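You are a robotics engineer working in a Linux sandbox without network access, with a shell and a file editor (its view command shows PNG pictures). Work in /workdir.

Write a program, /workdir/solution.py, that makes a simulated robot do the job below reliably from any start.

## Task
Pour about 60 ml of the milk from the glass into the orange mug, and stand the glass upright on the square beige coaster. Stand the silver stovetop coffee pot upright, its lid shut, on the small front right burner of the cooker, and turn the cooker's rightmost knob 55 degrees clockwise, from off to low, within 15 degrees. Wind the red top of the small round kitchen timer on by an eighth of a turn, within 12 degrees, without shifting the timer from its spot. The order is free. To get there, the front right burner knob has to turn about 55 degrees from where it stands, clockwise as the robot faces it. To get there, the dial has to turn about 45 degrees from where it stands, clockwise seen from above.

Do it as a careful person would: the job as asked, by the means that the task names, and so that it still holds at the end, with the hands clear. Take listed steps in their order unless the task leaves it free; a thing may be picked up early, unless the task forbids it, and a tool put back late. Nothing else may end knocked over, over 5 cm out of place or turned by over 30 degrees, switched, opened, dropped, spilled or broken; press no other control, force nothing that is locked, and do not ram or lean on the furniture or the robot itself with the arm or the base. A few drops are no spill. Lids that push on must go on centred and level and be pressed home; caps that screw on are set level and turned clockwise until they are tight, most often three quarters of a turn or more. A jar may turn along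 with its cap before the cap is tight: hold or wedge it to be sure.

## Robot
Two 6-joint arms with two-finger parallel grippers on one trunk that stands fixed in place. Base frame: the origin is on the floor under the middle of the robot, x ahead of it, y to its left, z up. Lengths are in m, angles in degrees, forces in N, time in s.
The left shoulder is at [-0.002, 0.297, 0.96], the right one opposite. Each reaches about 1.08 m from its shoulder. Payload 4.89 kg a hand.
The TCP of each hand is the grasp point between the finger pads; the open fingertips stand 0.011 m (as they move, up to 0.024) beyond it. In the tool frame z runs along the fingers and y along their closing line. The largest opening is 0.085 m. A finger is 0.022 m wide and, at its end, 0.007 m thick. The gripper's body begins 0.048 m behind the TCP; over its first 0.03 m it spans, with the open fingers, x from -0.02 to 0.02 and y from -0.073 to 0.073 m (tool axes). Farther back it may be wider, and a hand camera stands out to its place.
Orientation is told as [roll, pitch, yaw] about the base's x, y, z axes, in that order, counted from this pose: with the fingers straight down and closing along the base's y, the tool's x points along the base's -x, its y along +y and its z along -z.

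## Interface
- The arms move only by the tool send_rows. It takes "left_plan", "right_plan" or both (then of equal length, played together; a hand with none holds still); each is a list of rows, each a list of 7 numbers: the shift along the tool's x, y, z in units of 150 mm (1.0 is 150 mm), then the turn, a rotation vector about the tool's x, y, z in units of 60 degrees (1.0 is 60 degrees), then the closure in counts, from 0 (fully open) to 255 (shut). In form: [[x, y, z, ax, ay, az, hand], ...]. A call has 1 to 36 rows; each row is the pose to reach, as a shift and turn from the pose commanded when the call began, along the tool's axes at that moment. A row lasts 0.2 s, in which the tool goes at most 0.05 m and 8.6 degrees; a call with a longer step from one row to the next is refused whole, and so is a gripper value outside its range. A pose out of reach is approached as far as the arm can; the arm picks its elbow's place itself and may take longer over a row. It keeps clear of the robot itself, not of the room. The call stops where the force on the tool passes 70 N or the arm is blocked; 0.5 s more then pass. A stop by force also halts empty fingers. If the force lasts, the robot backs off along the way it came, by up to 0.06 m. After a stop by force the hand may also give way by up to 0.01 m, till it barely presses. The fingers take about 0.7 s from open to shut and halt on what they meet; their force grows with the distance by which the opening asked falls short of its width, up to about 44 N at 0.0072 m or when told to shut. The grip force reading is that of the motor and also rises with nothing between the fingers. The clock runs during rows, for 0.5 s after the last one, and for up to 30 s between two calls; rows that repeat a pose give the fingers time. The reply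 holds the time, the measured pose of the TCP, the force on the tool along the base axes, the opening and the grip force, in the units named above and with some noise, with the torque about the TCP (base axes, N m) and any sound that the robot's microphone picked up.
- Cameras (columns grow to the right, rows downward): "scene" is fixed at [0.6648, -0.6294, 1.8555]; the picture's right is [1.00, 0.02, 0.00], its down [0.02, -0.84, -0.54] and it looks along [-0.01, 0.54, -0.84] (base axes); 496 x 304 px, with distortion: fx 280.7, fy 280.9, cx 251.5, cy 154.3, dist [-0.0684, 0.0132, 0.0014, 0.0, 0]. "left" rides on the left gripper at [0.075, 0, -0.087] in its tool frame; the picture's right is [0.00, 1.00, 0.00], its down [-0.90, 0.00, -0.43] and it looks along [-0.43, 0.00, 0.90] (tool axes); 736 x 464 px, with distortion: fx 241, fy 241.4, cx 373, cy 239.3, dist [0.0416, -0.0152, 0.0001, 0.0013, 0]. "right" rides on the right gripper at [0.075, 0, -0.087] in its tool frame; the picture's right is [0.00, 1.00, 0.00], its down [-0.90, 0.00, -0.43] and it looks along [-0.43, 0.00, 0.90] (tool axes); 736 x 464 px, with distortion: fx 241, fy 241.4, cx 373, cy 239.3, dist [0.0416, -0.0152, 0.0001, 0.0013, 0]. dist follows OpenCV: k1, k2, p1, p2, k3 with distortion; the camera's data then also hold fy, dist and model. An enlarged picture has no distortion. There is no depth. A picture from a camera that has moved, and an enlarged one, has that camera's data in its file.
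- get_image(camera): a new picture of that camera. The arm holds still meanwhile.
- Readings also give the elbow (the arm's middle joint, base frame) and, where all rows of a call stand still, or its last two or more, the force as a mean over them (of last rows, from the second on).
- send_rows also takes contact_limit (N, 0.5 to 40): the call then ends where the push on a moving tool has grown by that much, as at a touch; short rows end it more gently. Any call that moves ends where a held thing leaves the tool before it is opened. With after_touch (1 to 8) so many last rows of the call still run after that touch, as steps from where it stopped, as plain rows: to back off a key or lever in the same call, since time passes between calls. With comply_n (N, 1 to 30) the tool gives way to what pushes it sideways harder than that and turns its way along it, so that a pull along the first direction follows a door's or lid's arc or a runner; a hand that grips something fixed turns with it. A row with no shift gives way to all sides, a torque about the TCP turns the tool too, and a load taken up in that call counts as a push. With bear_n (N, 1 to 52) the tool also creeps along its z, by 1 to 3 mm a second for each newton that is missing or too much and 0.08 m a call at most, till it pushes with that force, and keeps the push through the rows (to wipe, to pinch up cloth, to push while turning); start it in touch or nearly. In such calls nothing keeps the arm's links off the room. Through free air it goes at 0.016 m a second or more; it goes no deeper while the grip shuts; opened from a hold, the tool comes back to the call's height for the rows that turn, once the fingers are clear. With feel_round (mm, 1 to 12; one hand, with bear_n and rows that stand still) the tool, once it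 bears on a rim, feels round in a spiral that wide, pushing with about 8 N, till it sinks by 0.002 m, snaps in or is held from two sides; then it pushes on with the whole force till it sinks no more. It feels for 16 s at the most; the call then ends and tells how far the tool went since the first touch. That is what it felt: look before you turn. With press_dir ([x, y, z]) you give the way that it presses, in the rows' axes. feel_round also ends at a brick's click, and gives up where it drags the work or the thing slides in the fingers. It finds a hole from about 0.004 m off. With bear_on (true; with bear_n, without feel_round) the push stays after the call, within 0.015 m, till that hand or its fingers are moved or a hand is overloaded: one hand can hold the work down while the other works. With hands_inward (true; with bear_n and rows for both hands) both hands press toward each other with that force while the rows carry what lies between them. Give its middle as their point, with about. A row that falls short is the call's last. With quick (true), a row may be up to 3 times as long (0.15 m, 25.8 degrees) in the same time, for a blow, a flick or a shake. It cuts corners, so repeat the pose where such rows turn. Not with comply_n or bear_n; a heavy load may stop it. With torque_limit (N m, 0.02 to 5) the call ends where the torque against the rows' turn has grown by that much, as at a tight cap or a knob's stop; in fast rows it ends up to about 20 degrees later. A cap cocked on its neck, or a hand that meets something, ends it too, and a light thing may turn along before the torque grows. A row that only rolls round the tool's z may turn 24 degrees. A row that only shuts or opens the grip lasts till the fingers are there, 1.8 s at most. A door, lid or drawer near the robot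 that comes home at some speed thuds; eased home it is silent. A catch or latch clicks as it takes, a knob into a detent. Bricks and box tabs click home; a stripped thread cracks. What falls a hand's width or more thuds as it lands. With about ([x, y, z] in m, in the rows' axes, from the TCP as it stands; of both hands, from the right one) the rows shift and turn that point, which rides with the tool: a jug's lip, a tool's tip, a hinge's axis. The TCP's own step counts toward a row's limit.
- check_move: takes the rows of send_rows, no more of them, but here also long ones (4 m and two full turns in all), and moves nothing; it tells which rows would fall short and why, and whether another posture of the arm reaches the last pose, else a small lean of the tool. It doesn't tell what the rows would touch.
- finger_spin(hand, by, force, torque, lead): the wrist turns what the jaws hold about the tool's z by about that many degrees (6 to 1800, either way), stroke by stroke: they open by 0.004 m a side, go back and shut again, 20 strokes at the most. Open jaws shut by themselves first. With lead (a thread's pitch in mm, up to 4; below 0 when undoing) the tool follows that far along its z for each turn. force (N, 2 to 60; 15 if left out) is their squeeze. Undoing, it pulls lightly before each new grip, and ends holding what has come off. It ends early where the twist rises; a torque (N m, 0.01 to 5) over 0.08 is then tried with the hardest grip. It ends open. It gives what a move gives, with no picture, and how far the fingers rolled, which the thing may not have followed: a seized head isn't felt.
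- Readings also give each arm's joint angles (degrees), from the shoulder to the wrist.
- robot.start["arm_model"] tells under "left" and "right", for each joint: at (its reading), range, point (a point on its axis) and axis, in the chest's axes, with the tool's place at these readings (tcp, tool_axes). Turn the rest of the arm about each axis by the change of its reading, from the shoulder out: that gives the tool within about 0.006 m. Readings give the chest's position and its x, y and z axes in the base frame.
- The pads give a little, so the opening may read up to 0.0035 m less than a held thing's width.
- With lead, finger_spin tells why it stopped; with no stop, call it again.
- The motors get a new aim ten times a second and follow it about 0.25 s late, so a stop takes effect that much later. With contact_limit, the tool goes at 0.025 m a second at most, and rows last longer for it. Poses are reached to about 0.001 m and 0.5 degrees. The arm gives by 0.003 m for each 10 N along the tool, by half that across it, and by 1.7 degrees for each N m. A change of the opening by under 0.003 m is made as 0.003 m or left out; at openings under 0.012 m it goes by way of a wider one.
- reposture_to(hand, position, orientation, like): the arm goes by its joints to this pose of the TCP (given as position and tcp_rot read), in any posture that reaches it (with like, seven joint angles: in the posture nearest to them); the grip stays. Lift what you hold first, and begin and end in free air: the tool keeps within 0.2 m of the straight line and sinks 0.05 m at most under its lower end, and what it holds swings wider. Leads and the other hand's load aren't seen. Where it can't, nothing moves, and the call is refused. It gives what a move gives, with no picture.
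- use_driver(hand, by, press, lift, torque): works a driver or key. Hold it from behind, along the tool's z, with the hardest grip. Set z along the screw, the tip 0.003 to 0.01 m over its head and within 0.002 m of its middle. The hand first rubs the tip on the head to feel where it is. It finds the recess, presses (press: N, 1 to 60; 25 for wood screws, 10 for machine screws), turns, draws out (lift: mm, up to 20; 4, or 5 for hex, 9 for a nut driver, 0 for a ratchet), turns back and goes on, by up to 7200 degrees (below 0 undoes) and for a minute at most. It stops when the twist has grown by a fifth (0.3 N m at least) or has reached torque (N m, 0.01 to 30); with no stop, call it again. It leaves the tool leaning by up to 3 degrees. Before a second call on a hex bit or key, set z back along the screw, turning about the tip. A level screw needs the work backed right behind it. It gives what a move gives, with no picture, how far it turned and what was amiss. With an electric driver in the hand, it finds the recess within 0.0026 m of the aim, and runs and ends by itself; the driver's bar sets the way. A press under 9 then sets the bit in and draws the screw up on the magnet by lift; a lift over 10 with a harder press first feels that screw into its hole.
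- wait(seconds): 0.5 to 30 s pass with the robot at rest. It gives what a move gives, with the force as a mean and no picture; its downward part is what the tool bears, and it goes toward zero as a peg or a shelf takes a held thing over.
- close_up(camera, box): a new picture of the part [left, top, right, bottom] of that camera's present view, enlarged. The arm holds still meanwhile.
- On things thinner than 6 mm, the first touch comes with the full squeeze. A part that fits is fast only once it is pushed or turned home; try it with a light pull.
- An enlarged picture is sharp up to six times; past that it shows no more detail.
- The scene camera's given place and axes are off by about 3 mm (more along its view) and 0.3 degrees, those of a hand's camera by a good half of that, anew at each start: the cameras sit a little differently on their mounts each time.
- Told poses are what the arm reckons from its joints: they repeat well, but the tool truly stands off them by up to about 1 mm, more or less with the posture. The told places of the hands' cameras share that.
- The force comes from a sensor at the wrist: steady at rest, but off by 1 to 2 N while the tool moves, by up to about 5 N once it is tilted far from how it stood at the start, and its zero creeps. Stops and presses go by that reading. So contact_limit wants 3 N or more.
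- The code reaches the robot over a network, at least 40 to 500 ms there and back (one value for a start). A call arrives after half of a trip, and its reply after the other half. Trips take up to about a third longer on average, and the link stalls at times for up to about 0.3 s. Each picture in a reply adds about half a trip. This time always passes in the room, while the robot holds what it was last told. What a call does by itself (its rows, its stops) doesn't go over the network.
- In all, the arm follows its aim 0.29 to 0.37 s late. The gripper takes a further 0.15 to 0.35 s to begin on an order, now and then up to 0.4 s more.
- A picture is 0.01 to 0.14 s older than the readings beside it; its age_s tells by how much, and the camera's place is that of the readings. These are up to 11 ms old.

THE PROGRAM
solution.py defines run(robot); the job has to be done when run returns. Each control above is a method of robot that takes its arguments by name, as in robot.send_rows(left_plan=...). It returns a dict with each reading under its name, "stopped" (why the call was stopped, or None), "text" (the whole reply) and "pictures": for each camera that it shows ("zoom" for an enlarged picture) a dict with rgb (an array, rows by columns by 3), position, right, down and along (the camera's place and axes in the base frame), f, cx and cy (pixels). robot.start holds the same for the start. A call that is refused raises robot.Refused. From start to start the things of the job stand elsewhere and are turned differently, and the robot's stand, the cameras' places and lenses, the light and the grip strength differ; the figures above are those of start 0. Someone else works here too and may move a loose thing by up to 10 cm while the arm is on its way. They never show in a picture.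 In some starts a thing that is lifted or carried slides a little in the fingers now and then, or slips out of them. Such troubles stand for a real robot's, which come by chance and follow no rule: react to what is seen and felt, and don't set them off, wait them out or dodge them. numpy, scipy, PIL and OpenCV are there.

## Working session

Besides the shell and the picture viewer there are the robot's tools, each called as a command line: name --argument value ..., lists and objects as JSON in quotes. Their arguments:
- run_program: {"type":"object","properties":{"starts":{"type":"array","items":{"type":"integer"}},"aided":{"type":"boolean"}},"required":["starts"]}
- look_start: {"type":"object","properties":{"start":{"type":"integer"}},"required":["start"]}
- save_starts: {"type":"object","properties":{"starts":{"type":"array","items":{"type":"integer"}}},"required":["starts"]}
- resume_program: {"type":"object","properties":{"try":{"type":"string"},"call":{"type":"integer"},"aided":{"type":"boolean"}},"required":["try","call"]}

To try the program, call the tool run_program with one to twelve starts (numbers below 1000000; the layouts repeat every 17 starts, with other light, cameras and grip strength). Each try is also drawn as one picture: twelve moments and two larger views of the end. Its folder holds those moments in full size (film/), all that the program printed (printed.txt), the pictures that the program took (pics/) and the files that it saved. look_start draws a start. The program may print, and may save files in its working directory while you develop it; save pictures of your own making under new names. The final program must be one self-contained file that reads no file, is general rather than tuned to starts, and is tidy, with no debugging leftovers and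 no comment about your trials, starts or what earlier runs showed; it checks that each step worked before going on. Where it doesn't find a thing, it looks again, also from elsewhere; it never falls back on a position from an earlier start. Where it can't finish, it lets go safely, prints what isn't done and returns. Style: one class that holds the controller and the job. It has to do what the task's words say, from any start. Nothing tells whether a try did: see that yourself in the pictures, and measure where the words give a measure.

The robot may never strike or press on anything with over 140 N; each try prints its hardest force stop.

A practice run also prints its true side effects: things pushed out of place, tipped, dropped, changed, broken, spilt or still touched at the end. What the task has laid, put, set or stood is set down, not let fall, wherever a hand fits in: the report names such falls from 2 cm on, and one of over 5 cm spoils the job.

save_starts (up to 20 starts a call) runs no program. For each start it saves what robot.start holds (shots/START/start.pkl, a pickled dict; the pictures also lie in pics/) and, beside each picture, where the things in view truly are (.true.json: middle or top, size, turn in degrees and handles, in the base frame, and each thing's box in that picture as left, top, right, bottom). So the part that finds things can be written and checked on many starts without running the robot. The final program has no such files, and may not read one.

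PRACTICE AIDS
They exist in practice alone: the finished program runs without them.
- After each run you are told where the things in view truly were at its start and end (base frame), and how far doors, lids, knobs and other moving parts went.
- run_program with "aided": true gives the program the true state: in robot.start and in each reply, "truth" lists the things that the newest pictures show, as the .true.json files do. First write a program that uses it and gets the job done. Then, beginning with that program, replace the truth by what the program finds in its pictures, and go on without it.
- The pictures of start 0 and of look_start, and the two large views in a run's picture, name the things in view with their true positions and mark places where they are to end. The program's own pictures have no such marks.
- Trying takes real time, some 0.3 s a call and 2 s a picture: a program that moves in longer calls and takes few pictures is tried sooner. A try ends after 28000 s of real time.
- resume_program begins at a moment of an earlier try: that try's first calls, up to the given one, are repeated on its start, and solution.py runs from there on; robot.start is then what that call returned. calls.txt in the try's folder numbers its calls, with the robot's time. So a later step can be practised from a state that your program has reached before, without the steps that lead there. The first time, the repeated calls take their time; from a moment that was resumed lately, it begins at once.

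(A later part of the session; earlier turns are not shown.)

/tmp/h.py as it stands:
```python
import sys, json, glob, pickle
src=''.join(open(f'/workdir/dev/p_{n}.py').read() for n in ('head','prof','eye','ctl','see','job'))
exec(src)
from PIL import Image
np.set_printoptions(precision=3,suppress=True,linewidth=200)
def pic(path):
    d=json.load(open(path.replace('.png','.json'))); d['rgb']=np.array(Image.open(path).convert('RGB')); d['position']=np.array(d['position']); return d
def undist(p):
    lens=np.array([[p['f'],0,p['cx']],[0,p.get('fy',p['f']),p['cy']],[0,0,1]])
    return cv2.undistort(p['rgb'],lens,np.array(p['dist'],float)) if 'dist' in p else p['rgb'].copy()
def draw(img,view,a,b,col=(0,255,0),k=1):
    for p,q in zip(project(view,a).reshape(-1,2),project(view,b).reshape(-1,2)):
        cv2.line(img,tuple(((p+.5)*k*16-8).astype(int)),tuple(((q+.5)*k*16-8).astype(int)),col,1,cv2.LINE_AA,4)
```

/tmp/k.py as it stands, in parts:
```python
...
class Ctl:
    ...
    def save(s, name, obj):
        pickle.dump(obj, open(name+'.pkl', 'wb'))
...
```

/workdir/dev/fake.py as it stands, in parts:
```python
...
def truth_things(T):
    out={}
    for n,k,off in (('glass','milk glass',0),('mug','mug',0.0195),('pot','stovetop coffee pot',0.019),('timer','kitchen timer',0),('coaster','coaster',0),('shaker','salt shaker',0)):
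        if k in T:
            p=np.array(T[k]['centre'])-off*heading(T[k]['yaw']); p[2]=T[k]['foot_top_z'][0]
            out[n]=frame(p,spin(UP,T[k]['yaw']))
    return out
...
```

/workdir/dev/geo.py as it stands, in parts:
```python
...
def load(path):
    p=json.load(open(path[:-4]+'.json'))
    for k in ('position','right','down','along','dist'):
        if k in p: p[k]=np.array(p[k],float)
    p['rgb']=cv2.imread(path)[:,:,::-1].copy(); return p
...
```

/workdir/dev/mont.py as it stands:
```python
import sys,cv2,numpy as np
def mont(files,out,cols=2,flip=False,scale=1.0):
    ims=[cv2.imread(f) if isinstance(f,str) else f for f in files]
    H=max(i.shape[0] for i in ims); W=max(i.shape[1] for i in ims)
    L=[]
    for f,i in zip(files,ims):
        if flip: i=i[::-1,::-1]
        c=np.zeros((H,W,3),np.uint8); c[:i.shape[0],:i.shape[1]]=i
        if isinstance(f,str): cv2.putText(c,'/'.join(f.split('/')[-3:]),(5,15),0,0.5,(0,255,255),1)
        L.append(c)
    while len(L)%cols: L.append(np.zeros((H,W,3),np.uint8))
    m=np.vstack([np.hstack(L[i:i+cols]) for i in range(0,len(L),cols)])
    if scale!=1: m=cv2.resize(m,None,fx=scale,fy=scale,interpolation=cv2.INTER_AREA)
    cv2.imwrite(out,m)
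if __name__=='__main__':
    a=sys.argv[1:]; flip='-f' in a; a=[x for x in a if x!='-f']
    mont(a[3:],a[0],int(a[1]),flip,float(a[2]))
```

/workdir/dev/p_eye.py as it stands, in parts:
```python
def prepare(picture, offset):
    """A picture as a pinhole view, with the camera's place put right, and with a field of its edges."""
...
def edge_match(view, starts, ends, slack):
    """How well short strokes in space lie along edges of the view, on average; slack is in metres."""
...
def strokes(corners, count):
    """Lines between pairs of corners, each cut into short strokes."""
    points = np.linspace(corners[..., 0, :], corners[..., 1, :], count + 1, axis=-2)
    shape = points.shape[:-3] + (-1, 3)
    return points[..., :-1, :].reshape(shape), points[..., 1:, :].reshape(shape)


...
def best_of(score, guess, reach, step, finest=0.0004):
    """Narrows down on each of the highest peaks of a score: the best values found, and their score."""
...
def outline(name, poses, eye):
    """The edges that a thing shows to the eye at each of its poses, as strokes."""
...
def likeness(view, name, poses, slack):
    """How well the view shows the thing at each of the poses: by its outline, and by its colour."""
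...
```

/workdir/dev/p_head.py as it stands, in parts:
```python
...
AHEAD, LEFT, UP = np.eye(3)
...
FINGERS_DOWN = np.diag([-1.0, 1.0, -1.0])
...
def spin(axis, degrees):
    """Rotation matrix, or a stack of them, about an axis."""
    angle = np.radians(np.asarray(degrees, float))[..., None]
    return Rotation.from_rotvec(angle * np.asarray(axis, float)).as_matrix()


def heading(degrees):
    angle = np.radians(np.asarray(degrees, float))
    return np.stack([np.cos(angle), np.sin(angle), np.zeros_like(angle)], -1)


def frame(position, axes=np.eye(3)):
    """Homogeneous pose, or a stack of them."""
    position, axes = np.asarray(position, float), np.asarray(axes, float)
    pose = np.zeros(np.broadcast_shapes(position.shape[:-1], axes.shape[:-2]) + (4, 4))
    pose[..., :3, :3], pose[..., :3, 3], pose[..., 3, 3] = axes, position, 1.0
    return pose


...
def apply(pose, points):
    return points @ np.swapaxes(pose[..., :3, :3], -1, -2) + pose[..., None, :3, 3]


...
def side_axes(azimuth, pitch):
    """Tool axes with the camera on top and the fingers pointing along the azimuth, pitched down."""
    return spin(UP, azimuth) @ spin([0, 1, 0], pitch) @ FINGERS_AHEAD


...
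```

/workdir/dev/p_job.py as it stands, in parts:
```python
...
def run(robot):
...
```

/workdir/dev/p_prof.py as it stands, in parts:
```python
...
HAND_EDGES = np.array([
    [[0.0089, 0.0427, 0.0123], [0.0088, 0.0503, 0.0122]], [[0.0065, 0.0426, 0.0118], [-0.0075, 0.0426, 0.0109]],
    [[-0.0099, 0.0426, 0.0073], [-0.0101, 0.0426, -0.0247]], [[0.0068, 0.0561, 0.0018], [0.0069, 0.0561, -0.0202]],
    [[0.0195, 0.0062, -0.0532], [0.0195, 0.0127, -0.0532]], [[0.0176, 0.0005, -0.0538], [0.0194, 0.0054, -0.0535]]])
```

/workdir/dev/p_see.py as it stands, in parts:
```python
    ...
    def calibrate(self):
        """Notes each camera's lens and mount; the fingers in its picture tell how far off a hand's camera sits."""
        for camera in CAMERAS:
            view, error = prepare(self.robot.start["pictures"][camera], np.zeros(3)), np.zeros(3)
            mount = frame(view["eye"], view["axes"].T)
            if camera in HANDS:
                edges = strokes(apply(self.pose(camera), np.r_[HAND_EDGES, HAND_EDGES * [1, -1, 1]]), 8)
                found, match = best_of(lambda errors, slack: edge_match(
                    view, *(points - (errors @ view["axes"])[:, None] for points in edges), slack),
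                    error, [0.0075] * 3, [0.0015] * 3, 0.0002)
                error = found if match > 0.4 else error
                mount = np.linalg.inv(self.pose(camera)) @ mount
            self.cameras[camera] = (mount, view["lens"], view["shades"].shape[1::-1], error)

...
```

```bash
cd /workdir; cut -c1-135 runs/009_start43/log.txt | grep -v "inspect.*\(timer\|mug\|shaker\)" | sed 's/send_rows.*stopped in/stop/; s/: the force on.*//' | head -120
```

```text
#4 t3 cooker [0.6429952 0.3289152 0.928    ] [-2.  -1.1  0. ]
#10 t3 inspect pot 0.65 [0.707 0.073 0.91 ] yaw 148 err [-4.7  0.   0. ] dyaw -1
#11 t3 inspect glass 0.69 [ 0.685 -0.134  0.91 ] yaw 0 err [-4.1  0.7  0. ]
#12 t3 inspect coaster 0.79 [ 0.614 -0.391  0.91 ] yaw -16 err [-3.5 -0.7  0. ]
#13 t3 == place_pot
#13 t3 swing ('left', 'left') -111.20584620961037
#13 t3 take pot left 0.016
#20 t12 inspect glass 0.3 [ 0.695 -0.131  0.91 ] yaw 0 err [5.6 4.  0. ]
#23 t12 inspect glass 0.18 [ 0.745 -0.161  0.91 ] yaw 0 err [ 55.9 -25.6   0. ]
#24 t12 inspect glass 0.53 [ 0.688 -0.135  0.91 ] yaw 0 err [-0.9  0.4  0. ]
#25 t12 inspect glass 0.55 [ 0.688 -0.135  0.91 ] yaw 0 err [-0.9  0.4  0. ]
#25 t12 watch False 0.9s
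#26 t12 spot pot True 0.47 [0.709 0.074 0.91 ] yaw 148 err [-2.4  0.8  0. ] dyaw -1 
#28 t17 spot pot True 0.52 [0.71  0.074 0.91 ] yaw 149 err [-1.6  1.1  0. ] dyaw 0 
#38 t39 watch False 0.5s
#44 t39 inspect pot 0.63 [0.709 0.068 0.91 ] yaw 40 err [-3.3 -0.1  0. ] dyaw -2
#45 t39 inspect glass 0.68 [ 0.685 -0.134  0.91 ] yaw 0 err [-3.6  0.7  0. ]
#46 t39 inspect coaster 0.8 [ 0.614 -0.391  0.91 ] yaw -16 err [-3.2 -0.7  0. ]
#47 t39 take pot left 0.0815
#52 t50 watch False 0.5s
#53 t50 spot pot True 0.45 [0.711 0.071 0.91 ] yaw 40 err [-0.4  2.8  0. ] dyaw -2 
#55 t52 spot pot True 0.44 [0.712 0.069 0.91 ] yaw 40 err [-0.   1.1  0. ] dyaw -2 
   #57 t54.9 stop row 3 (left hand)
#57 t55 RECOVER
#64 t65 watch False 0.5s
#70 t65 inspect pot 0.68 [0.714 0.067 0.91 ] yaw 41 err [-5.8 -0.4  0. ] dyaw -3
#71 t65 inspect glass 0.68 [ 0.685 -0.134  0.91 ] yaw 0 err [-4.1  0.7  0. ]
#72 t65 inspect coaster 0.79 [ 0.614 -0.391  0.91 ] yaw -16 err [-3.5 -1.   0. ]
#73 t65 == serve_milk
#73 t65 take glass right 0.0655
#78 t76 watch False 0.5s
#79 t76 spot glass True 0.53 [ 0.687 -0.135  0.91 ] yaw 0 err [-1.6  0.4  0. ] [142.2]
#81 t78 spot glass True 0.5 [ 0.687 -0.135  0.91 ] yaw 0 err [-1.6  0.1  0. ] [143.1]
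#84 t84 spot glass True 0.4 [ 0.689 -0.133  0.91 ] yaw 0 err [0.4 1.9 0. ] [143.1]
#87 t87 load glass  0.0648 [ 0.689 -0.133  0.929] yaw -0 err [ 0.4  1.  -0.1] [142.2 143.1]
#89 t92 load glass  0.0648 [ 0.612 -0.391  0.942] yaw -35 err [ 0.5 -0.2  0.5] [142.2 143.1]
#92 t92 watch False 0.5s
   #93 t96.7 stop row 9 (right hand)
#96 t100 spot glass True 0.48 [ 0.611 -0.391  0.917] yaw -35 err [-1.4  0.2  0. ] [141.4]
#101 t106 watch False 0.5s
#101 t106 == place_pot
#101 t106 take pot left 0.0815
#106 t114 watch False 0.5s
#107 t114 spot pot True 0.49 [0.719 0.071 0.91 ] yaw 41 err [-0.3  2.8  0. ] dyaw -3 
#109 t117 spot pot True 0.48 [0.719 0.069 0.91 ] yaw 41 err [0.  1.2 0. ] dyaw -3 
#113 t126 load pot  0.0788 [0.719 0.069 0.93 ] yaw 41 err [-0.2  1.4 -0. ] dyaw -3 
#114 t131 load pot  0.0788 [0.643 0.329 0.954] yaw 30 err [-0.5  0.8  0.5] dyaw -2 
#117 t131 watch False 0.4s
   #118 t134.7 stop row 9 (left hand)
#121 t138 spot pot True 0.63 [0.643 0.33  0.928] yaw 30 err [0.1 2.5 0. ] dyaw -2 
#126 t145 watch False 0.5s
#126 t145 == serve_milk
#126 t145 plan pour az 26 gamma 70 lift 14 onset 48.0 end 74.0
#126 t145 take glass right 0.0635
#131 t152 watch False 0.5s
#132 t152 spot glass True 0.59 [ 0.61  -0.391  0.917] yaw -35 err [-1.9  0.2  0. ] [141.4]
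#134 t155 spot glass True 0.53 [ 0.611 -0.391  0.917] yaw -35 err [-1.5  0.2  0. ] [141.4]
#137 t160 spot glass True 0.37 [ 0.611 -0.391  0.917] yaw -35 err [-1.3  0.2  0. ] [142.2]
#140 t164 load glass  0.062 [ 0.611 -0.391  0.937] yaw -35 err [-2.1  1.  -0.2] [142.2 143.1 141.4 141.4 141.4 142.2 140.6]
#143 t169 plan pour az 26 gamma 70 lift 14 onset 49.0 end 66.4
#145 t175 load glass slid 0.062 [ 0.888 -0.167  0.966] yaw -13 err [-3.2 -1.1  3.5] [142.2 143.1 141.4 141.4 141.4 142.2 140.6]
#154 t175 watch False 0.8s
#160 t187 plan pour az 36 gamma 70 lift 14 onset 49.0 end 66.4
#162 t189 load glass  0.062 [ 0.914 -0.161  0.967] yaw -2 err [-9.3 -5.9 10.6] TILT 9 [142.2 143.1 141.4 141.4 141.4 142.2 140.6]
#165 t189 watch False 0.5s
#166 t189 spot mug True 0.59 [ 0.879 -0.016  0.91 ] yaw 125 err [-0.8  0.5  0. ] dyaw 2 
#171 t196 watch False 0.5s
#174 t210 load glass slid 0.062 [ 0.911 -0.157  0.953] yaw -2 err [-13.6  -2.2  -4.4] TILT 8 []
#179 t220 load glass  0.062 [ 0.614 -0.392  0.941] yaw -35 err [-12.7   5.1  -4.9] TILT 8 []
#182 t220 watch False 0.5s
   #183 t224.2 stop row 10 (right hand)
#186 t228 spot glass True 0.48 [ 0.619 -0.395  0.917] yaw -35 err [-1.4  1.   0. ] [70.8]
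#191 t234 watch False 0.5s
#191 t234 == turn_knob
#194 t244 knob 0.0 (0.0, array([ 1. ,  2.9, -1.3]))
   #198 t253.1 send_rows ['heard: click']
#201 t256 knob 56.2 (56.0, array([-0.8,  2. ,  0.1]))
#206 t265 watch False 0.5s
#206 t265 == wind_timer
#208 t269 spot timer True 0.62 [ 0.572 -0.145  0.91 ] yaw 0 err [-1.   0.1  0. ] 
#208 t269 timer yaw -90.0 mark 97 0.0
#210 t271 spot timer True 0.72 [ 0.572 -0.145  0.91 ] yaw 0 err [-1.   0.4  0. ] 
#219 t289 spot timer True 0.63 [ 0.571 -0.145  0.91 ] yaw 0 err [-0.8 -0.1  0. ] 
#219 t289 timer yaw -90.0 mark 98 45.9
#223 t293 watch False 0.6s
```

```bash
cd /workdir; cut -c1-135 runs/009_start17/log.txt | sed 's/send_rows.*stopped in/stop/; s/: the force on.*//' ; grep -B4 -A8 RECOVER runs/009_start33/log.txt | cut -c1-120
```

```text
#4 t4 cooker [0.6436096 0.2782272 0.928    ] [-1.4 -1.8  0. ]
#8 t4 inspect timer 0.72 [ 0.692 -0.281  0.91 ] yaw 0 err [ 0.7 -2.2  0. ]
#9 t4 inspect mug 0.72 [ 0.968 -0.069  0.91 ] yaw -75 err [-5.5 -4.   0. ] dyaw 79
#10 t4 inspect pot 0.71 [0.747 0.008 0.91 ] yaw 3 err [ 1.1 -1.7  0. ] dyaw -51
#11 t4 inspect glass 0.53 [ 0.96  -0.265  0.91 ] yaw 0 err [ 0.3 -0.5  0. ]
#12 t4 inspect coaster 0.71 [ 0.73  -0.393  0.91 ] yaw -36 err [-1.9 -1.1  0. ]
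#13 t4 inspect coaster 0.69 [ 0.73  -0.393  0.91 ] yaw 54 err [-1.9 -1.1  0. ]
#14 t4 inspect shaker 0.42 [ 0.984 -0.452  0.91 ] yaw 0
#14 t4 == place_pot
#14 t4 take pot left 0.0815
#19 t23 watch False 0.5s
#20 t23 spot pot True 0.57 [0.746 0.009 0.91 ] yaw 3 err [ 0.1 -0.4  0. ] dyaw -51 
#22 t28 spot pot True 0.56 [0.746 0.009 0.91 ] yaw 3 err [ 0.1 -0.9  0. ] dyaw -51 
#26 t38 load pot  0.0794 [0.747 0.009 0.93 ] yaw 3 err [-0.3 -0.9  0. ] dyaw -51 
#27 t44 load pot  0.0813 [0.643 0.278 0.954] yaw 15 err [ 1.1 -0.6 23.9] dyaw -46 TILT 4 
#30 t44 watch False 0.4s
   #31 t47.6 stop row 3 (left hand)
   #32 t49.0 stop row 2 (left hand)
   #33 t50.4 stop row 2 (left hand)
#36 t55 spot pot True 0.69 [0.644 0.279 0.928] yaw 15 err [ 1.2 -0.6  0. ] dyaw -46 
#41 t62 watch False 0.5s
#41 t62 == serve_milk
#41 t62 plan pour az 21 gamma -80 lift 14 onset 48.0 end 74.0
#41 t62 take glass right 0.0635
#49 t72 inspect coaster 0.29 [ 0.774 -0.282  0.91 ] yaw 11 err [ 42.1 110.2   0. ]
#51 t72 inspect coaster 0.18 [ 0.605 -0.399  0.91 ] yaw -14 err [-127.1   -6.8    0. ]
#54 t72 inspect coaster 0.06 [ 0.807 -0.377  0.91 ] yaw -9 err [75.3 14.6  0. ]
#54 t72 watch False 1.0s
#55 t72 spot glass True 0.47 [ 0.963 -0.267  0.91 ] yaw 0 err [ 3.2 -1.6  0. ] [150.7]
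#57 t82 spot glass True 0.41 [ 0.963 -0.267  0.91 ] yaw 0 err [ 2.9 -2.4  0. ] [150.7]
#60 t88 spot glass True 0.42 [ 0.961 -0.268  0.91 ] yaw 0 err [ 1.5 -2.7  0. ] [153.2]
#63 t93 load glass  0.0614 [ 0.961 -0.268  0.929] yaw -0 err [-0.8 -0.8 -0.3] [150.7 150.7 153.2 147.3]
#66 t99 plan pour az 21 gamma -80 lift 24 onset 46.2 end 64.4
#68 t107 load glass  0.0614 [0.883 0.054 0.966] yaw 1 err [-0.5 -0.6  0.6] [150.7 150.7 153.2 147.3 144.8]
#71 t107 watch False 0.5s
#72 t107 spot mug True 0.47 [ 0.979 -0.071  0.91 ] yaw -75 err [ 5.  -5.2  0. ] dyaw 79 
#79 t117 inspect shaker 0.17 [ 0.973 -0.467  0.91 ] yaw 0 err [ -8.2 -16.7   0. ]
#81 t117 inspect shaker 0.58 [ 0.986 -0.447  0.91 ] yaw 0 err [5.  3.3 0. ]
#83 t117 inspect shaker 0.57 [ 0.986 -0.447  0.91 ] yaw 0 err [5.  3.4 0. ]
#83 t117 watch False 0.7s
#86 t135 load glass  0.0614 [0.894 0.052 0.964] yaw 1 err [-0.2  0.2  0.4] [90.2]
#91 t150 load glass  0.0614 [ 0.728 -0.392  0.944] yaw -0 err [-1.6 -0.4  3.5] TILT 1 [90.2 89.4]
#97 t150 inspect coaster 0.25 [ 0.625 -0.384  0.91 ] yaw 14 err [-106.7    8.1    0. ]
#100 t150 inspect coaster 0.14 [ 0.749 -0.498  0.91 ] yaw -10 err [  17.4 -105.6    0. ]
#103 t150 inspect coaster 0.12 [ 0.753 -0.49   0.91 ] yaw -13 err [ 21.3 -98.3   0. ]
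#103 t150 watch False 1.1s
   #104 t162.1 stop row 8 (right hand)
#107 t166 spot glass True 0.48 [ 0.733 -0.394  0.917] yaw -0 err [ 3.3 -1.1  0. ] [92.6]
#112 t174 watch False 0.5s
#112 t174 == turn_knob
#115 t185 knob -0.3999999999999999 (0.0, array([ 0. , -0.3, -1.1]))
   #119 t195.8 send_rows ['heard: click']
#122 t199 knob 55.8 (56.0, array([ 1.3,  0.5, -1.6]))
#127 t209 watch False 0.5s
#127 t209 == wind_timer
#129 t215 spot timer True 0.73 [ 0.693 -0.279  0.91 ] yaw 0 err [ 1.9 -0.2  0. ] 
#129 t215 timer yaw -100.0 mark None 0.0
#131 t219 spot timer True 0.74 [ 0.691 -0.279  0.91 ] yaw 0 err [-0.2 -0.2  0. ] 
#131 t219 timer yaw -30.0 mark None 0.0
#133 t225 spot timer True 0.76 [ 0.692 -0.282  0.91 ] yaw 0 err [ 1.4 -3.4  0. ] 
#133 t225 timer yaw 150.0 mark None 0.0
#135 t228 spot timer True 0.78 [ 0.692 -0.282  0.91 ] yaw 0 err [ 1.4 -3.4  0. ] 
#144 t248 spot timer True 0.71 [ 0.694 -0.282  0.91 ] yaw 0 err [ 2.  -3.4  0. ] 
#144 t248 timer yaw 150.0 mark None 45.7
#148 t254 watch False 0.5s
#46 t44 watch False 0.6s
#47 t44 spot pot True 0.45 [0.69  0.015 0.91 ] yaw 40 err [-1.2 -0.6  0. ] dyaw 0 
#49 t46 spot pot True 0.4 [0.691 0.014 0.91 ] yaw 40 err [-0.4 -1.4  0. ] dyaw 0 
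   #51 t48.0 send_rows ['stopped in row 3 (left hand): the force on the tool changed by as much as was asked; the comman
#51 t48 RECOVER
#58 t58 watch False 0.5s
#62 t58 inspect timer 0.77 [ 0.612 -0.275  0.91 ] yaw 0 err [-2.8  0.3  0. ]
#63 t58 inspect mug 0.74 [ 0.88  -0.081  0.91 ] yaw 38 err [-6.3 -1.3  0. ] dyaw 1
#64 t58 inspect pot 0.69 [0.697 0.013 0.91 ] yaw 12 err [-2.9 -1.4  0. ] dyaw -29
#65 t58 inspect glass 0.65 [ 0.751 -0.183  0.91 ] yaw 0 err [-4.  -0.7  0. ]
#66 t58 inspect coaster 0.81 [ 0.665 -0.407  0.91 ] yaw -46 err [-3.4  0.2  0. ]
#67 t58 inspect shaker 0.46 [ 0.911 -0.448  0.91 ] yaw 0
#67 t58 == serve_milk
```

```bash
cd /workdir; cut -c1-135 runs/009_start35/log.txt | grep "mug\|load\|pour\|timer y"; grep "mug\|load\|pour\|timer y" runs/009_start33/log.txt | cut -c1-135; P=runs/009_start17/pics; ls $P/*.png | xargs -n1 basename | sed 's/_zoom.png//' | tr '\n' ' '; grep -n "close_up" runs/009_start17/calls.txt | wc -l; python3 dev/mont.py /tmp/m.png 4 0.55 $P/005_zoom.png $P/006_zoom.png $P/007_zoom.png $P/009_zoom.png $P/010_zoom.png $P/011_zoom.png $P/012_zoom.png $P/013_zoom.png
```

```text
#9 t3 inspect mug 0.73 [0.818 0.04  0.91 ] yaw 146 err [-0.7 -1.7  0. ] dyaw 0
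#26 t27 load pot  0.0797 [0.625 0.086 0.929] yaw -133 err [ 0.9 -0.1  0.2] dyaw -0 
#27 t32 load pot  0.0797 [0.596 0.329 0.954] yaw -90 err [ 0.1  0.1 -0.2] dyaw 0 
#39 t44 plan pour az 31 gamma 60 lift 15 onset 48.0 end 74.0
#53 t64 load glass  0.0629 [ 0.728 -0.096  0.929] yaw -0 err [ 0.9 -0.  -0.1] [108.5 108.5 107.7 106.9]
#56 t68 plan pour az 31 gamma 90 lift 7 onset 57.4 end 74.4
#58 t72 load glass  0.0629 [ 0.887 -0.094  0.965] yaw 25 err [ 0.5 -0.5  0.9] [108.5 108.5 107.7 106.9 106.9]
#72 t72 spot mug True 0.28 [0.817 0.054 0.91 ] yaw 148 err [-2.5 11.5  0. ] dyaw 2 
#80 t93 load glass  0.0624 [ 0.885 -0.08   0.965] yaw 25 err [-0.1  0.2 -0.8] [46.7]
#85 t104 load glass  0.0624 [ 0.508 -0.455  0.94 ] yaw -35 err [ 1.   0.3 -0.3] [46.7 47.4]
#119 t152 timer yaw -90.0 mark None 0.0
#121 t156 timer yaw 30.0 mark None 0.0
#123 t160 timer yaw 140.0 mark 12 0.0
#134 t179 timer yaw 140.0 mark 10 46.2
#9 t4 inspect mug 0.76 [ 0.88  -0.081  0.91 ] yaw 37 err [-6.3 -1.3  0. ] dyaw 0
#36 t35 inspect mug 0.74 [ 0.88  -0.081  0.91 ] yaw 37 err [-6.3 -1.3  0. ] dyaw 0
#63 t58 inspect mug 0.74 [ 0.88  -0.081  0.91 ] yaw 38 err [-6.3 -1.3  0. ] dyaw 1
#67 t58 plan pour az 22 gamma 60 lift 15 onset 48.0 end 74.0
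#81 t78 load glass  0.0616 [ 0.755 -0.181  0.93 ] yaw 0 err [ 0.4  1.  -0.1] [108.5 108.5 108.5 109.3]
#84 t82 plan pour az 22 gamma 90 lift 7 onset 57.3 end 74.3
#86 t85 load glass  0.0616 [ 0.928 -0.223  0.967] yaw 38 err [0.7 1.8 0.6] [108.5 108.5 108.5 109.3 108.5]
#93 t85 spot mug False 0.26 [ 0.88  -0.081  0.91 ] yaw 38 err [-6.3 -1.3  0. ] dyaw 1 
#101 t105 load glass  0.0616 [ 0.928 -0.224  0.966] yaw 38 err [0.  1.9 0. ] [45.2]
#106 t113 load glass  0.0616 [ 0.665 -0.406  0.942] yaw 15 err [0.6 1.6 0.7] [45.2 44.5]
#130 t144 load pot  0.0796 [0.701 0.014 0.93 ] yaw 12 err [ 0.7 -1.7 -0. ] dyaw -29 
#131 t149 load pot  0.0796 [0.645 0.278 0.954] yaw 25 err [ 1.1 -0.5 -0.1] dyaw -29 
#160 t196 timer yaw -100.0 mark 73 0.0
#171 t215 timer yaw -100.0 mark 73 46.3
000_left.png 000_right.png 000_scene.png 003_left.png 004_right.png 005 007 008 009 010 011 012 014 015 016 020 021 022 024 026 034 035 036 044 048 049 050 054 055 056 058 059 060 061 062 063 064 066 067 069 073 077 084 085 086 087 088 092 093 094 095 096 097 098 099 100 105 112 113 114 115 116 117 118 119 120 121 122 124 125 130 133 134 135 140 148 152 153 154 156 158 161 163 173 175 177 178 82[ WARN:0@0.020] global loadsave.cpp:275 findDecoder imread_('runs/009_start17/pics/006_zoom.png'): can't open/read file: check file path/integrity
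[ WARN:0@0.072] global loadsave.cpp:275 findDecoder imread_('runs/009_start17/pics/013_zoom.png'): can't open/read file: check file path/integrity
Traceback (most recent call last):
  File "/workdir/dev/mont.py", line 17, in <module>
    mont(a[3:],a[0],int(a[1]),flip,float(a[2]))
    ~~~~^^^^^^^^^^^^^^^^^^^^^^^^^^^^^^^^^^^^^^^
  File "/workdir/dev/mont.py", line 4, in mont
    H=max(i.shape[0] for i in ims); W=max(i.shape[1] for i in ims)
  File "/workdir/dev/mont.py", line 4, in <genexpr>
    H=max(i.shape[0] for i in ims); W=max(i.shape[1] for i in ims)
          ^^^^^^^
AttributeError: 'NoneType' object has no attribute 'shape'
```

View /tmp/m.png

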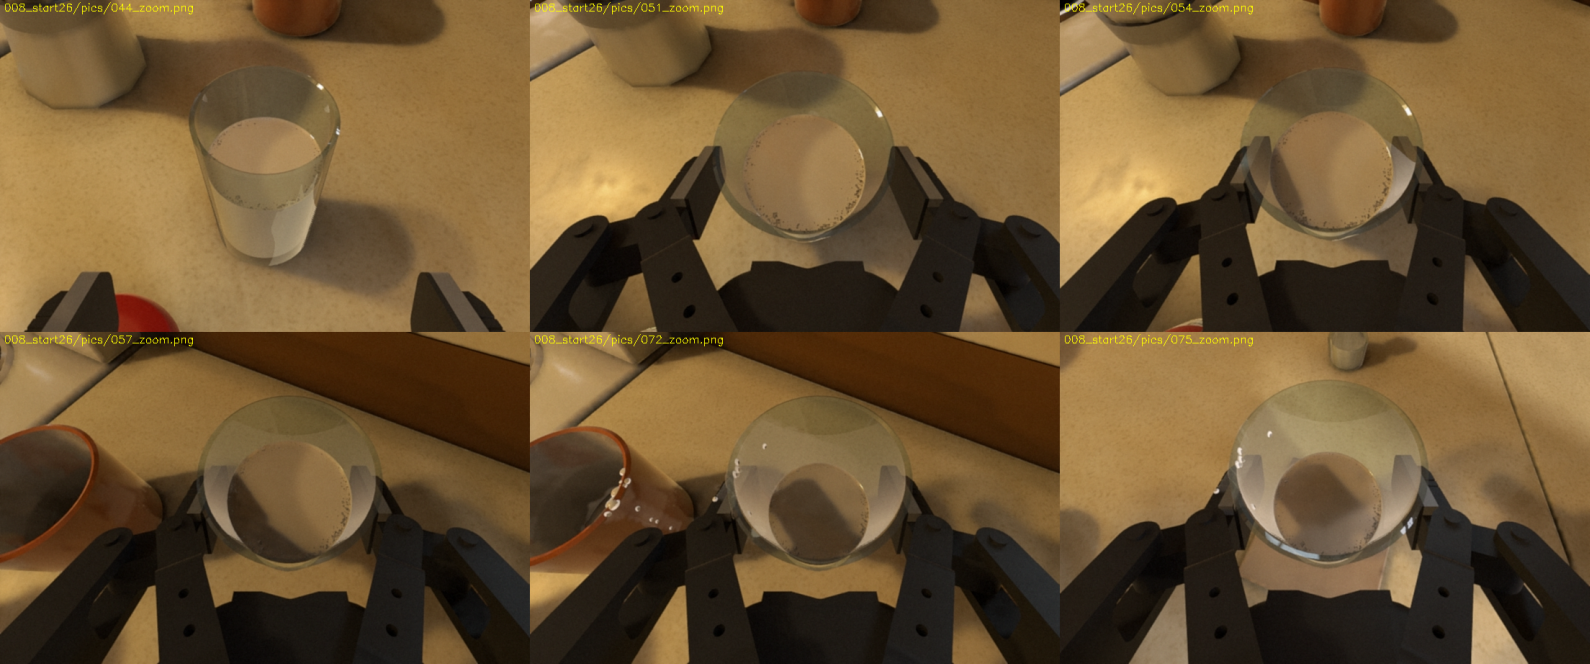

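```bash
cd /workdir; cat > dev/zooms.py <<'E'
"""python3 dev/zooms.py cols scale run:ordinal ... -> /tmp/m.png"""
import sys,glob,subprocess
fs=[]
for a in sys.argv[3:]:
    r,ns=a.split(':'); Z=sorted(glob.glob(f'/workdir/runs/{r}/pics/*_zoom.png'))
    fs+=[Z[int(n)] for n in ns.split(',')]
subprocess.run(['python3','/workdir/dev/mont.py','/tmp/m.png',*sys.argv[1:3],*fs])
E
python3 dev/zooms.py 4 0.55 009_start17:0,1,2,4,5,38,74,75
```

```text
(no output)
```

View /tmp/m.png

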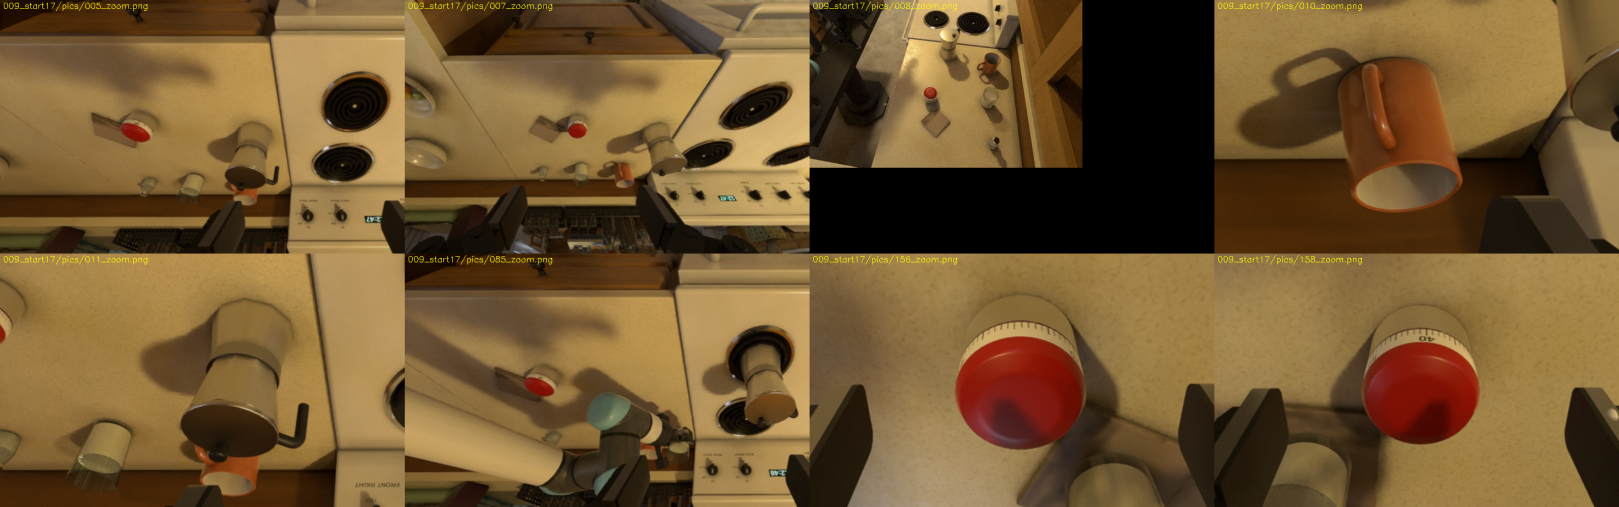

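```bash
cd /workdir; cat > dev/zooms.py <<'E'
"""python3 dev/zooms.py cols scale run:call,call ... -> /tmp/m.png (call numbers of calls.txt)"""
import sys,glob,subprocess
def zoom_files(r):
    Z=sorted(glob.glob(f'/workdir/runs/{r}/pics/*_zoom.png'))
    calls=[int(l.split()[0]) for l in open(f'/workdir/runs/{r}/calls.txt') if 'close_up' in l]
    return dict(zip(calls,Z))
if __name__=='__main__':
    fs=[]
    for a in sys.argv[3:]:
        r,ns=a.split(':'); Z=zoom_files(r)
        fs+=[Z[int(n)] for n in ns.split(',')]
    subprocess.run(['python3','/workdir/dev/mont.py','/tmp/m.png',*sys.argv[1:3],*fs])
E
python3 dev/zooms.py 4 0.55 009_start17:72 009_start35:72 009_start33:93 009_start43:166,140,145,162,174
```

```text
(no output)
```

View /tmp/m.png

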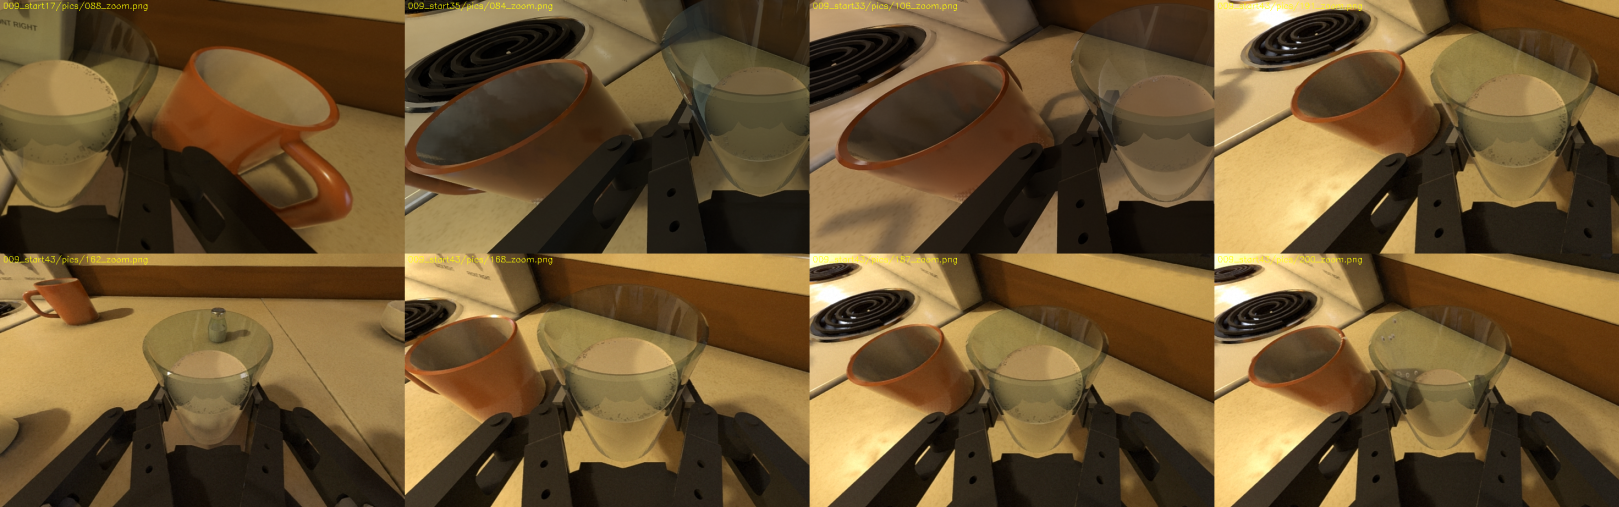

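```bash
cd /workdir; cat >> /tmp/h.py <<'E'
sys.path.insert(0,'/workdir/dev'); from zooms import zoom_files
import functools
@functools.cache
def start_truth(s):
    T={}
    for c in ['scene','left','right']:
        for t in json.load(open(f'/workdir/shots/{s%17}/pics/000_{c}.true.json'))['things']: T.setdefault(t['name'],t)
    out={}
    for n,k,off in (('glass','milk glass',0),('mug','mug',0.0195),('pot','stovetop coffee pot',0.019),('timer','kitchen timer',0),('coaster','coaster',0)):
        p=np.array(T[k]['centre'])-off*heading(T[k]['yaw']); p[2]=T[k]['foot_top_z'][0]; out[n]=frame(p,spin(UP,T[k]['yaw']))
    return out
_d=pickle.load(open('/workdir/shots/0/start.pkl','rb')); _p=_d['pictures']['left']
MOUNT=np.linalg.inv(frame(_d['left_position'],Rotation.from_euler('xyz',_d['left_tcp_rot'],degrees=True).as_matrix()@FINGERS_DOWN))@frame(_p['position'],np.array([_p['right'],_p['down'],_p['along']]).T)
def tool_of(p): return frame(p['position'],np.array([p['right'],p['down'],p['along']]).T)@np.linalg.inv(MOUNT)
@functools.cache
def cal(run,cam):
    if cam=='scene': return np.zeros(3)
    p=pic(f'/workdir/runs/{run}/pics/000_{cam}.png'); view=prepare(p,np.zeros(3))
    edges=strokes(apply(tool_of(p),np.r_[HAND_EDGES,HAND_EDGES*[1,-1,1]]),8)
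    f,m=best_of(lambda e,sl: edge_match(view,*(q-(e@view['axes'])[:,None] for q in edges),sl),np.zeros(3),[0.0075]*3,[0.0015]*3,0.0002)
    return f if m>0.4 else np.zeros(3)
def zview(run,call,cam):
    p=pic(zoom_files(run)[call]); v=prepare(p,cal(run,cam)); v['rgb']=p['rgb'].copy(); v['tool']=tool_of(p); return v
def show(imgs,cols,scale=1):
    H=max(i.shape[0] for i in imgs); W=max(i.shape[1] for i in imgs)
    imgs=[np.pad(i,((0,H-i.shape[0]),(0,W-i.shape[1]),(0,0))) for i in imgs]; imgs+=[imgs[0]*0]*(-len(imgs)%cols)
    m=np.vstack([np.hstack(imgs[i:i+cols]) for i in range(0,len(imgs),cols)]); Image.fromarray(cv2.resize(m,None,fx=scale,fy=scale,interpolation=cv2.INTER_AREA)).save('/tmp/m.png')
E
cat > /tmp/a.py <<'E'
exec(open('/tmp/h.py').read())
out=[]
for run,c in (('009_start17',72),('009_start35',72),('009_start33',93),('009_start43',166)):
    v=zview(run,c,'right'); T=start_truth(int(run.split('start')[1]))['mug']
    draw(v['rgb'],v,*outline('mug',T[None],v['eye'])); out.append(v['rgb'])
    print(likeness(v,'mug',T[None],0), edge_match(v,*outline('mug',T[None],v['eye']),0), cal(run,'right')*1000)
show(out,2)
E
python3 /tmp/a.py
```

```text
[0.238] [0.238] [-1.86 -0.9   2.34]
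[0.104] [0.372] [-0.6    1.164  1.524]
[0.194] [0.454] [-0.24  -3.504 -0.504]
[0.494] [0.494] [0.456 0.804 2.304]
```

View /tmp/m.png

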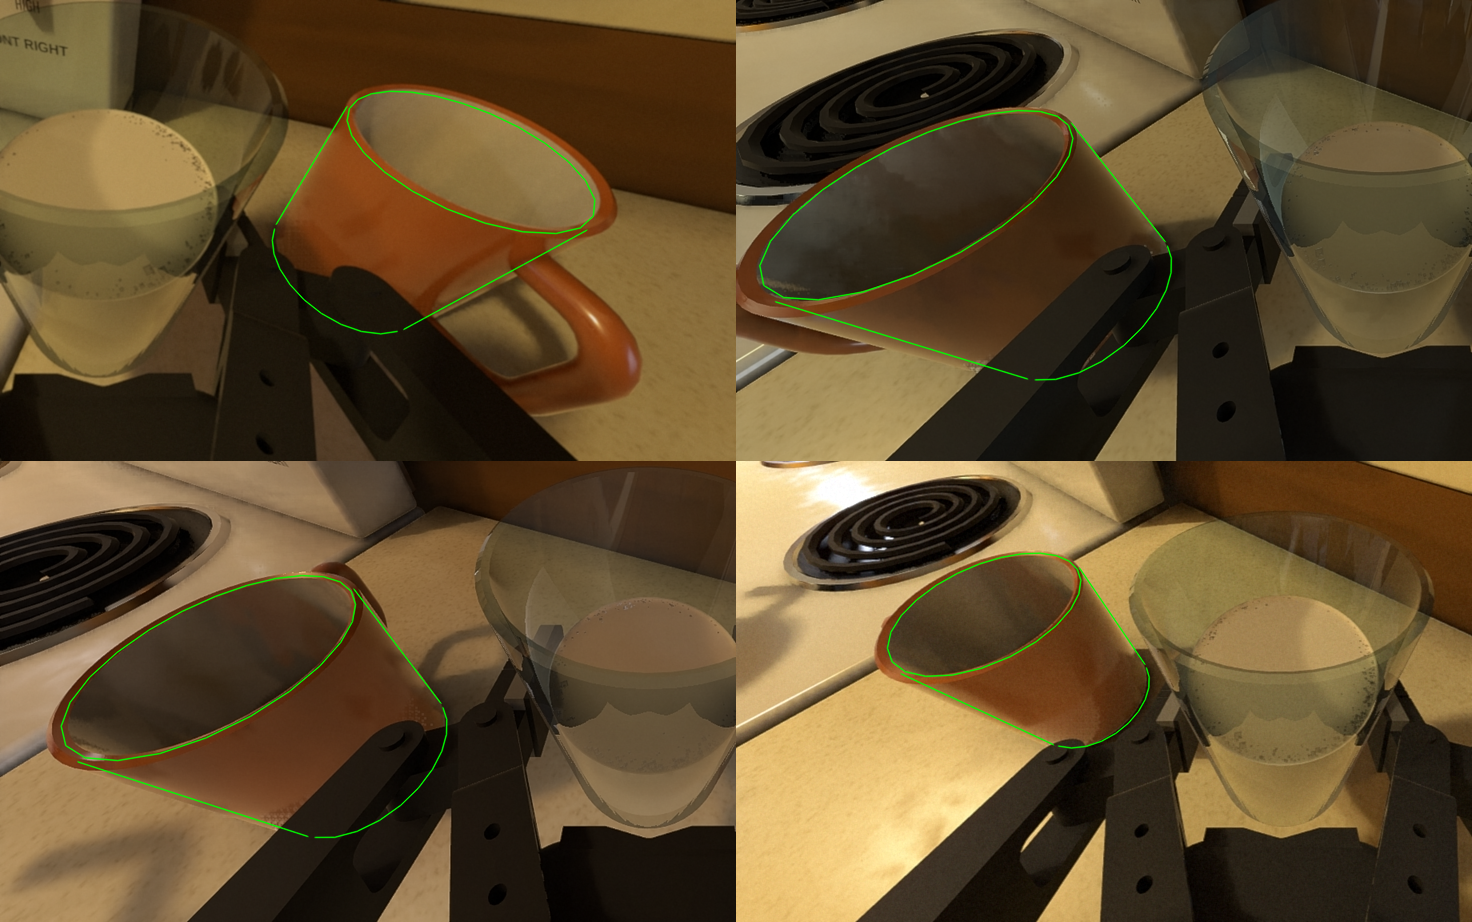

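```bash
cd /workdir; cat > /tmp/a.py <<'E'
exec(open('/tmp/h.py').read())
import time
out=[]
grip=np.linalg.inv(frame([0,0,0.042],side_axes(0,17)))
for run,c in (('009_start43',140),('009_start43',145),('009_start43',162),('009_start43',174),('009_start43',179),('009_start17',91)):
    v=zview(run,c,'right'); P=v['tool']
    def grips(values): return frame(np.zeros(3), spin(LEFT, values[..., 3])) @ grip @ frame(values[..., :3])
    def score(values, slack): return likeness(v,'glass',P@grips(values),slack)
    t=time.time()
    a,m=best_of(score,np.zeros(4),[0.008, 0.002, 0.02, 14], [0.002, 0.002, 0.002, 2])
    a2,m2=best_of(score,np.zeros(4),[0.012, 0.001, 0.025, 20], [0.001, 0.001, 0.001, 1])
    print(c,a*[1e3,1e3,1e3,1],round(m,2),a2*[1e3,1e3,1e3,1],round(m2,2),score(np.zeros((1,4)),0),round(time.time()-t,1))
    draw(v['rgb'],v,*outline('glass',P@grips(a2)[None],v['eye'])); out.append(v['rgb'])
show(out,3,0.72)
E
python3 /tmp/a.py
```

```text
140 [ -1.76   0.64  16.08 -16.24] 0.46 [ -1.6   0.4  16.  -16.4] 0.47 [0.185] 1.8
145 [-6.96  0.    4.96  9.52] 0.45 [ -6.    0.  -20.2   9.4] 0.41 [0.175] 1.6
162 [-7.28  0.    5.28  9.52] 0.45 [-7.2  0.   5.2  9.4] 0.46 [0.197] 1.5
174 [1.76 0.   1.12 1.2 ] 0.4 [2.  0.4 1.  0.6] 0.4 [0.164] 1.6
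179 [1.76 0.   1.44 1.52] 0.39 [ -4.   0.  25. -10.] 0.42 [0.169] 1.6
91 [-1.12  0.   -1.2  -1.12] 0.48 [-1.   0.  -1.4 -1. ] 0.48 [0.3] 1.7
```

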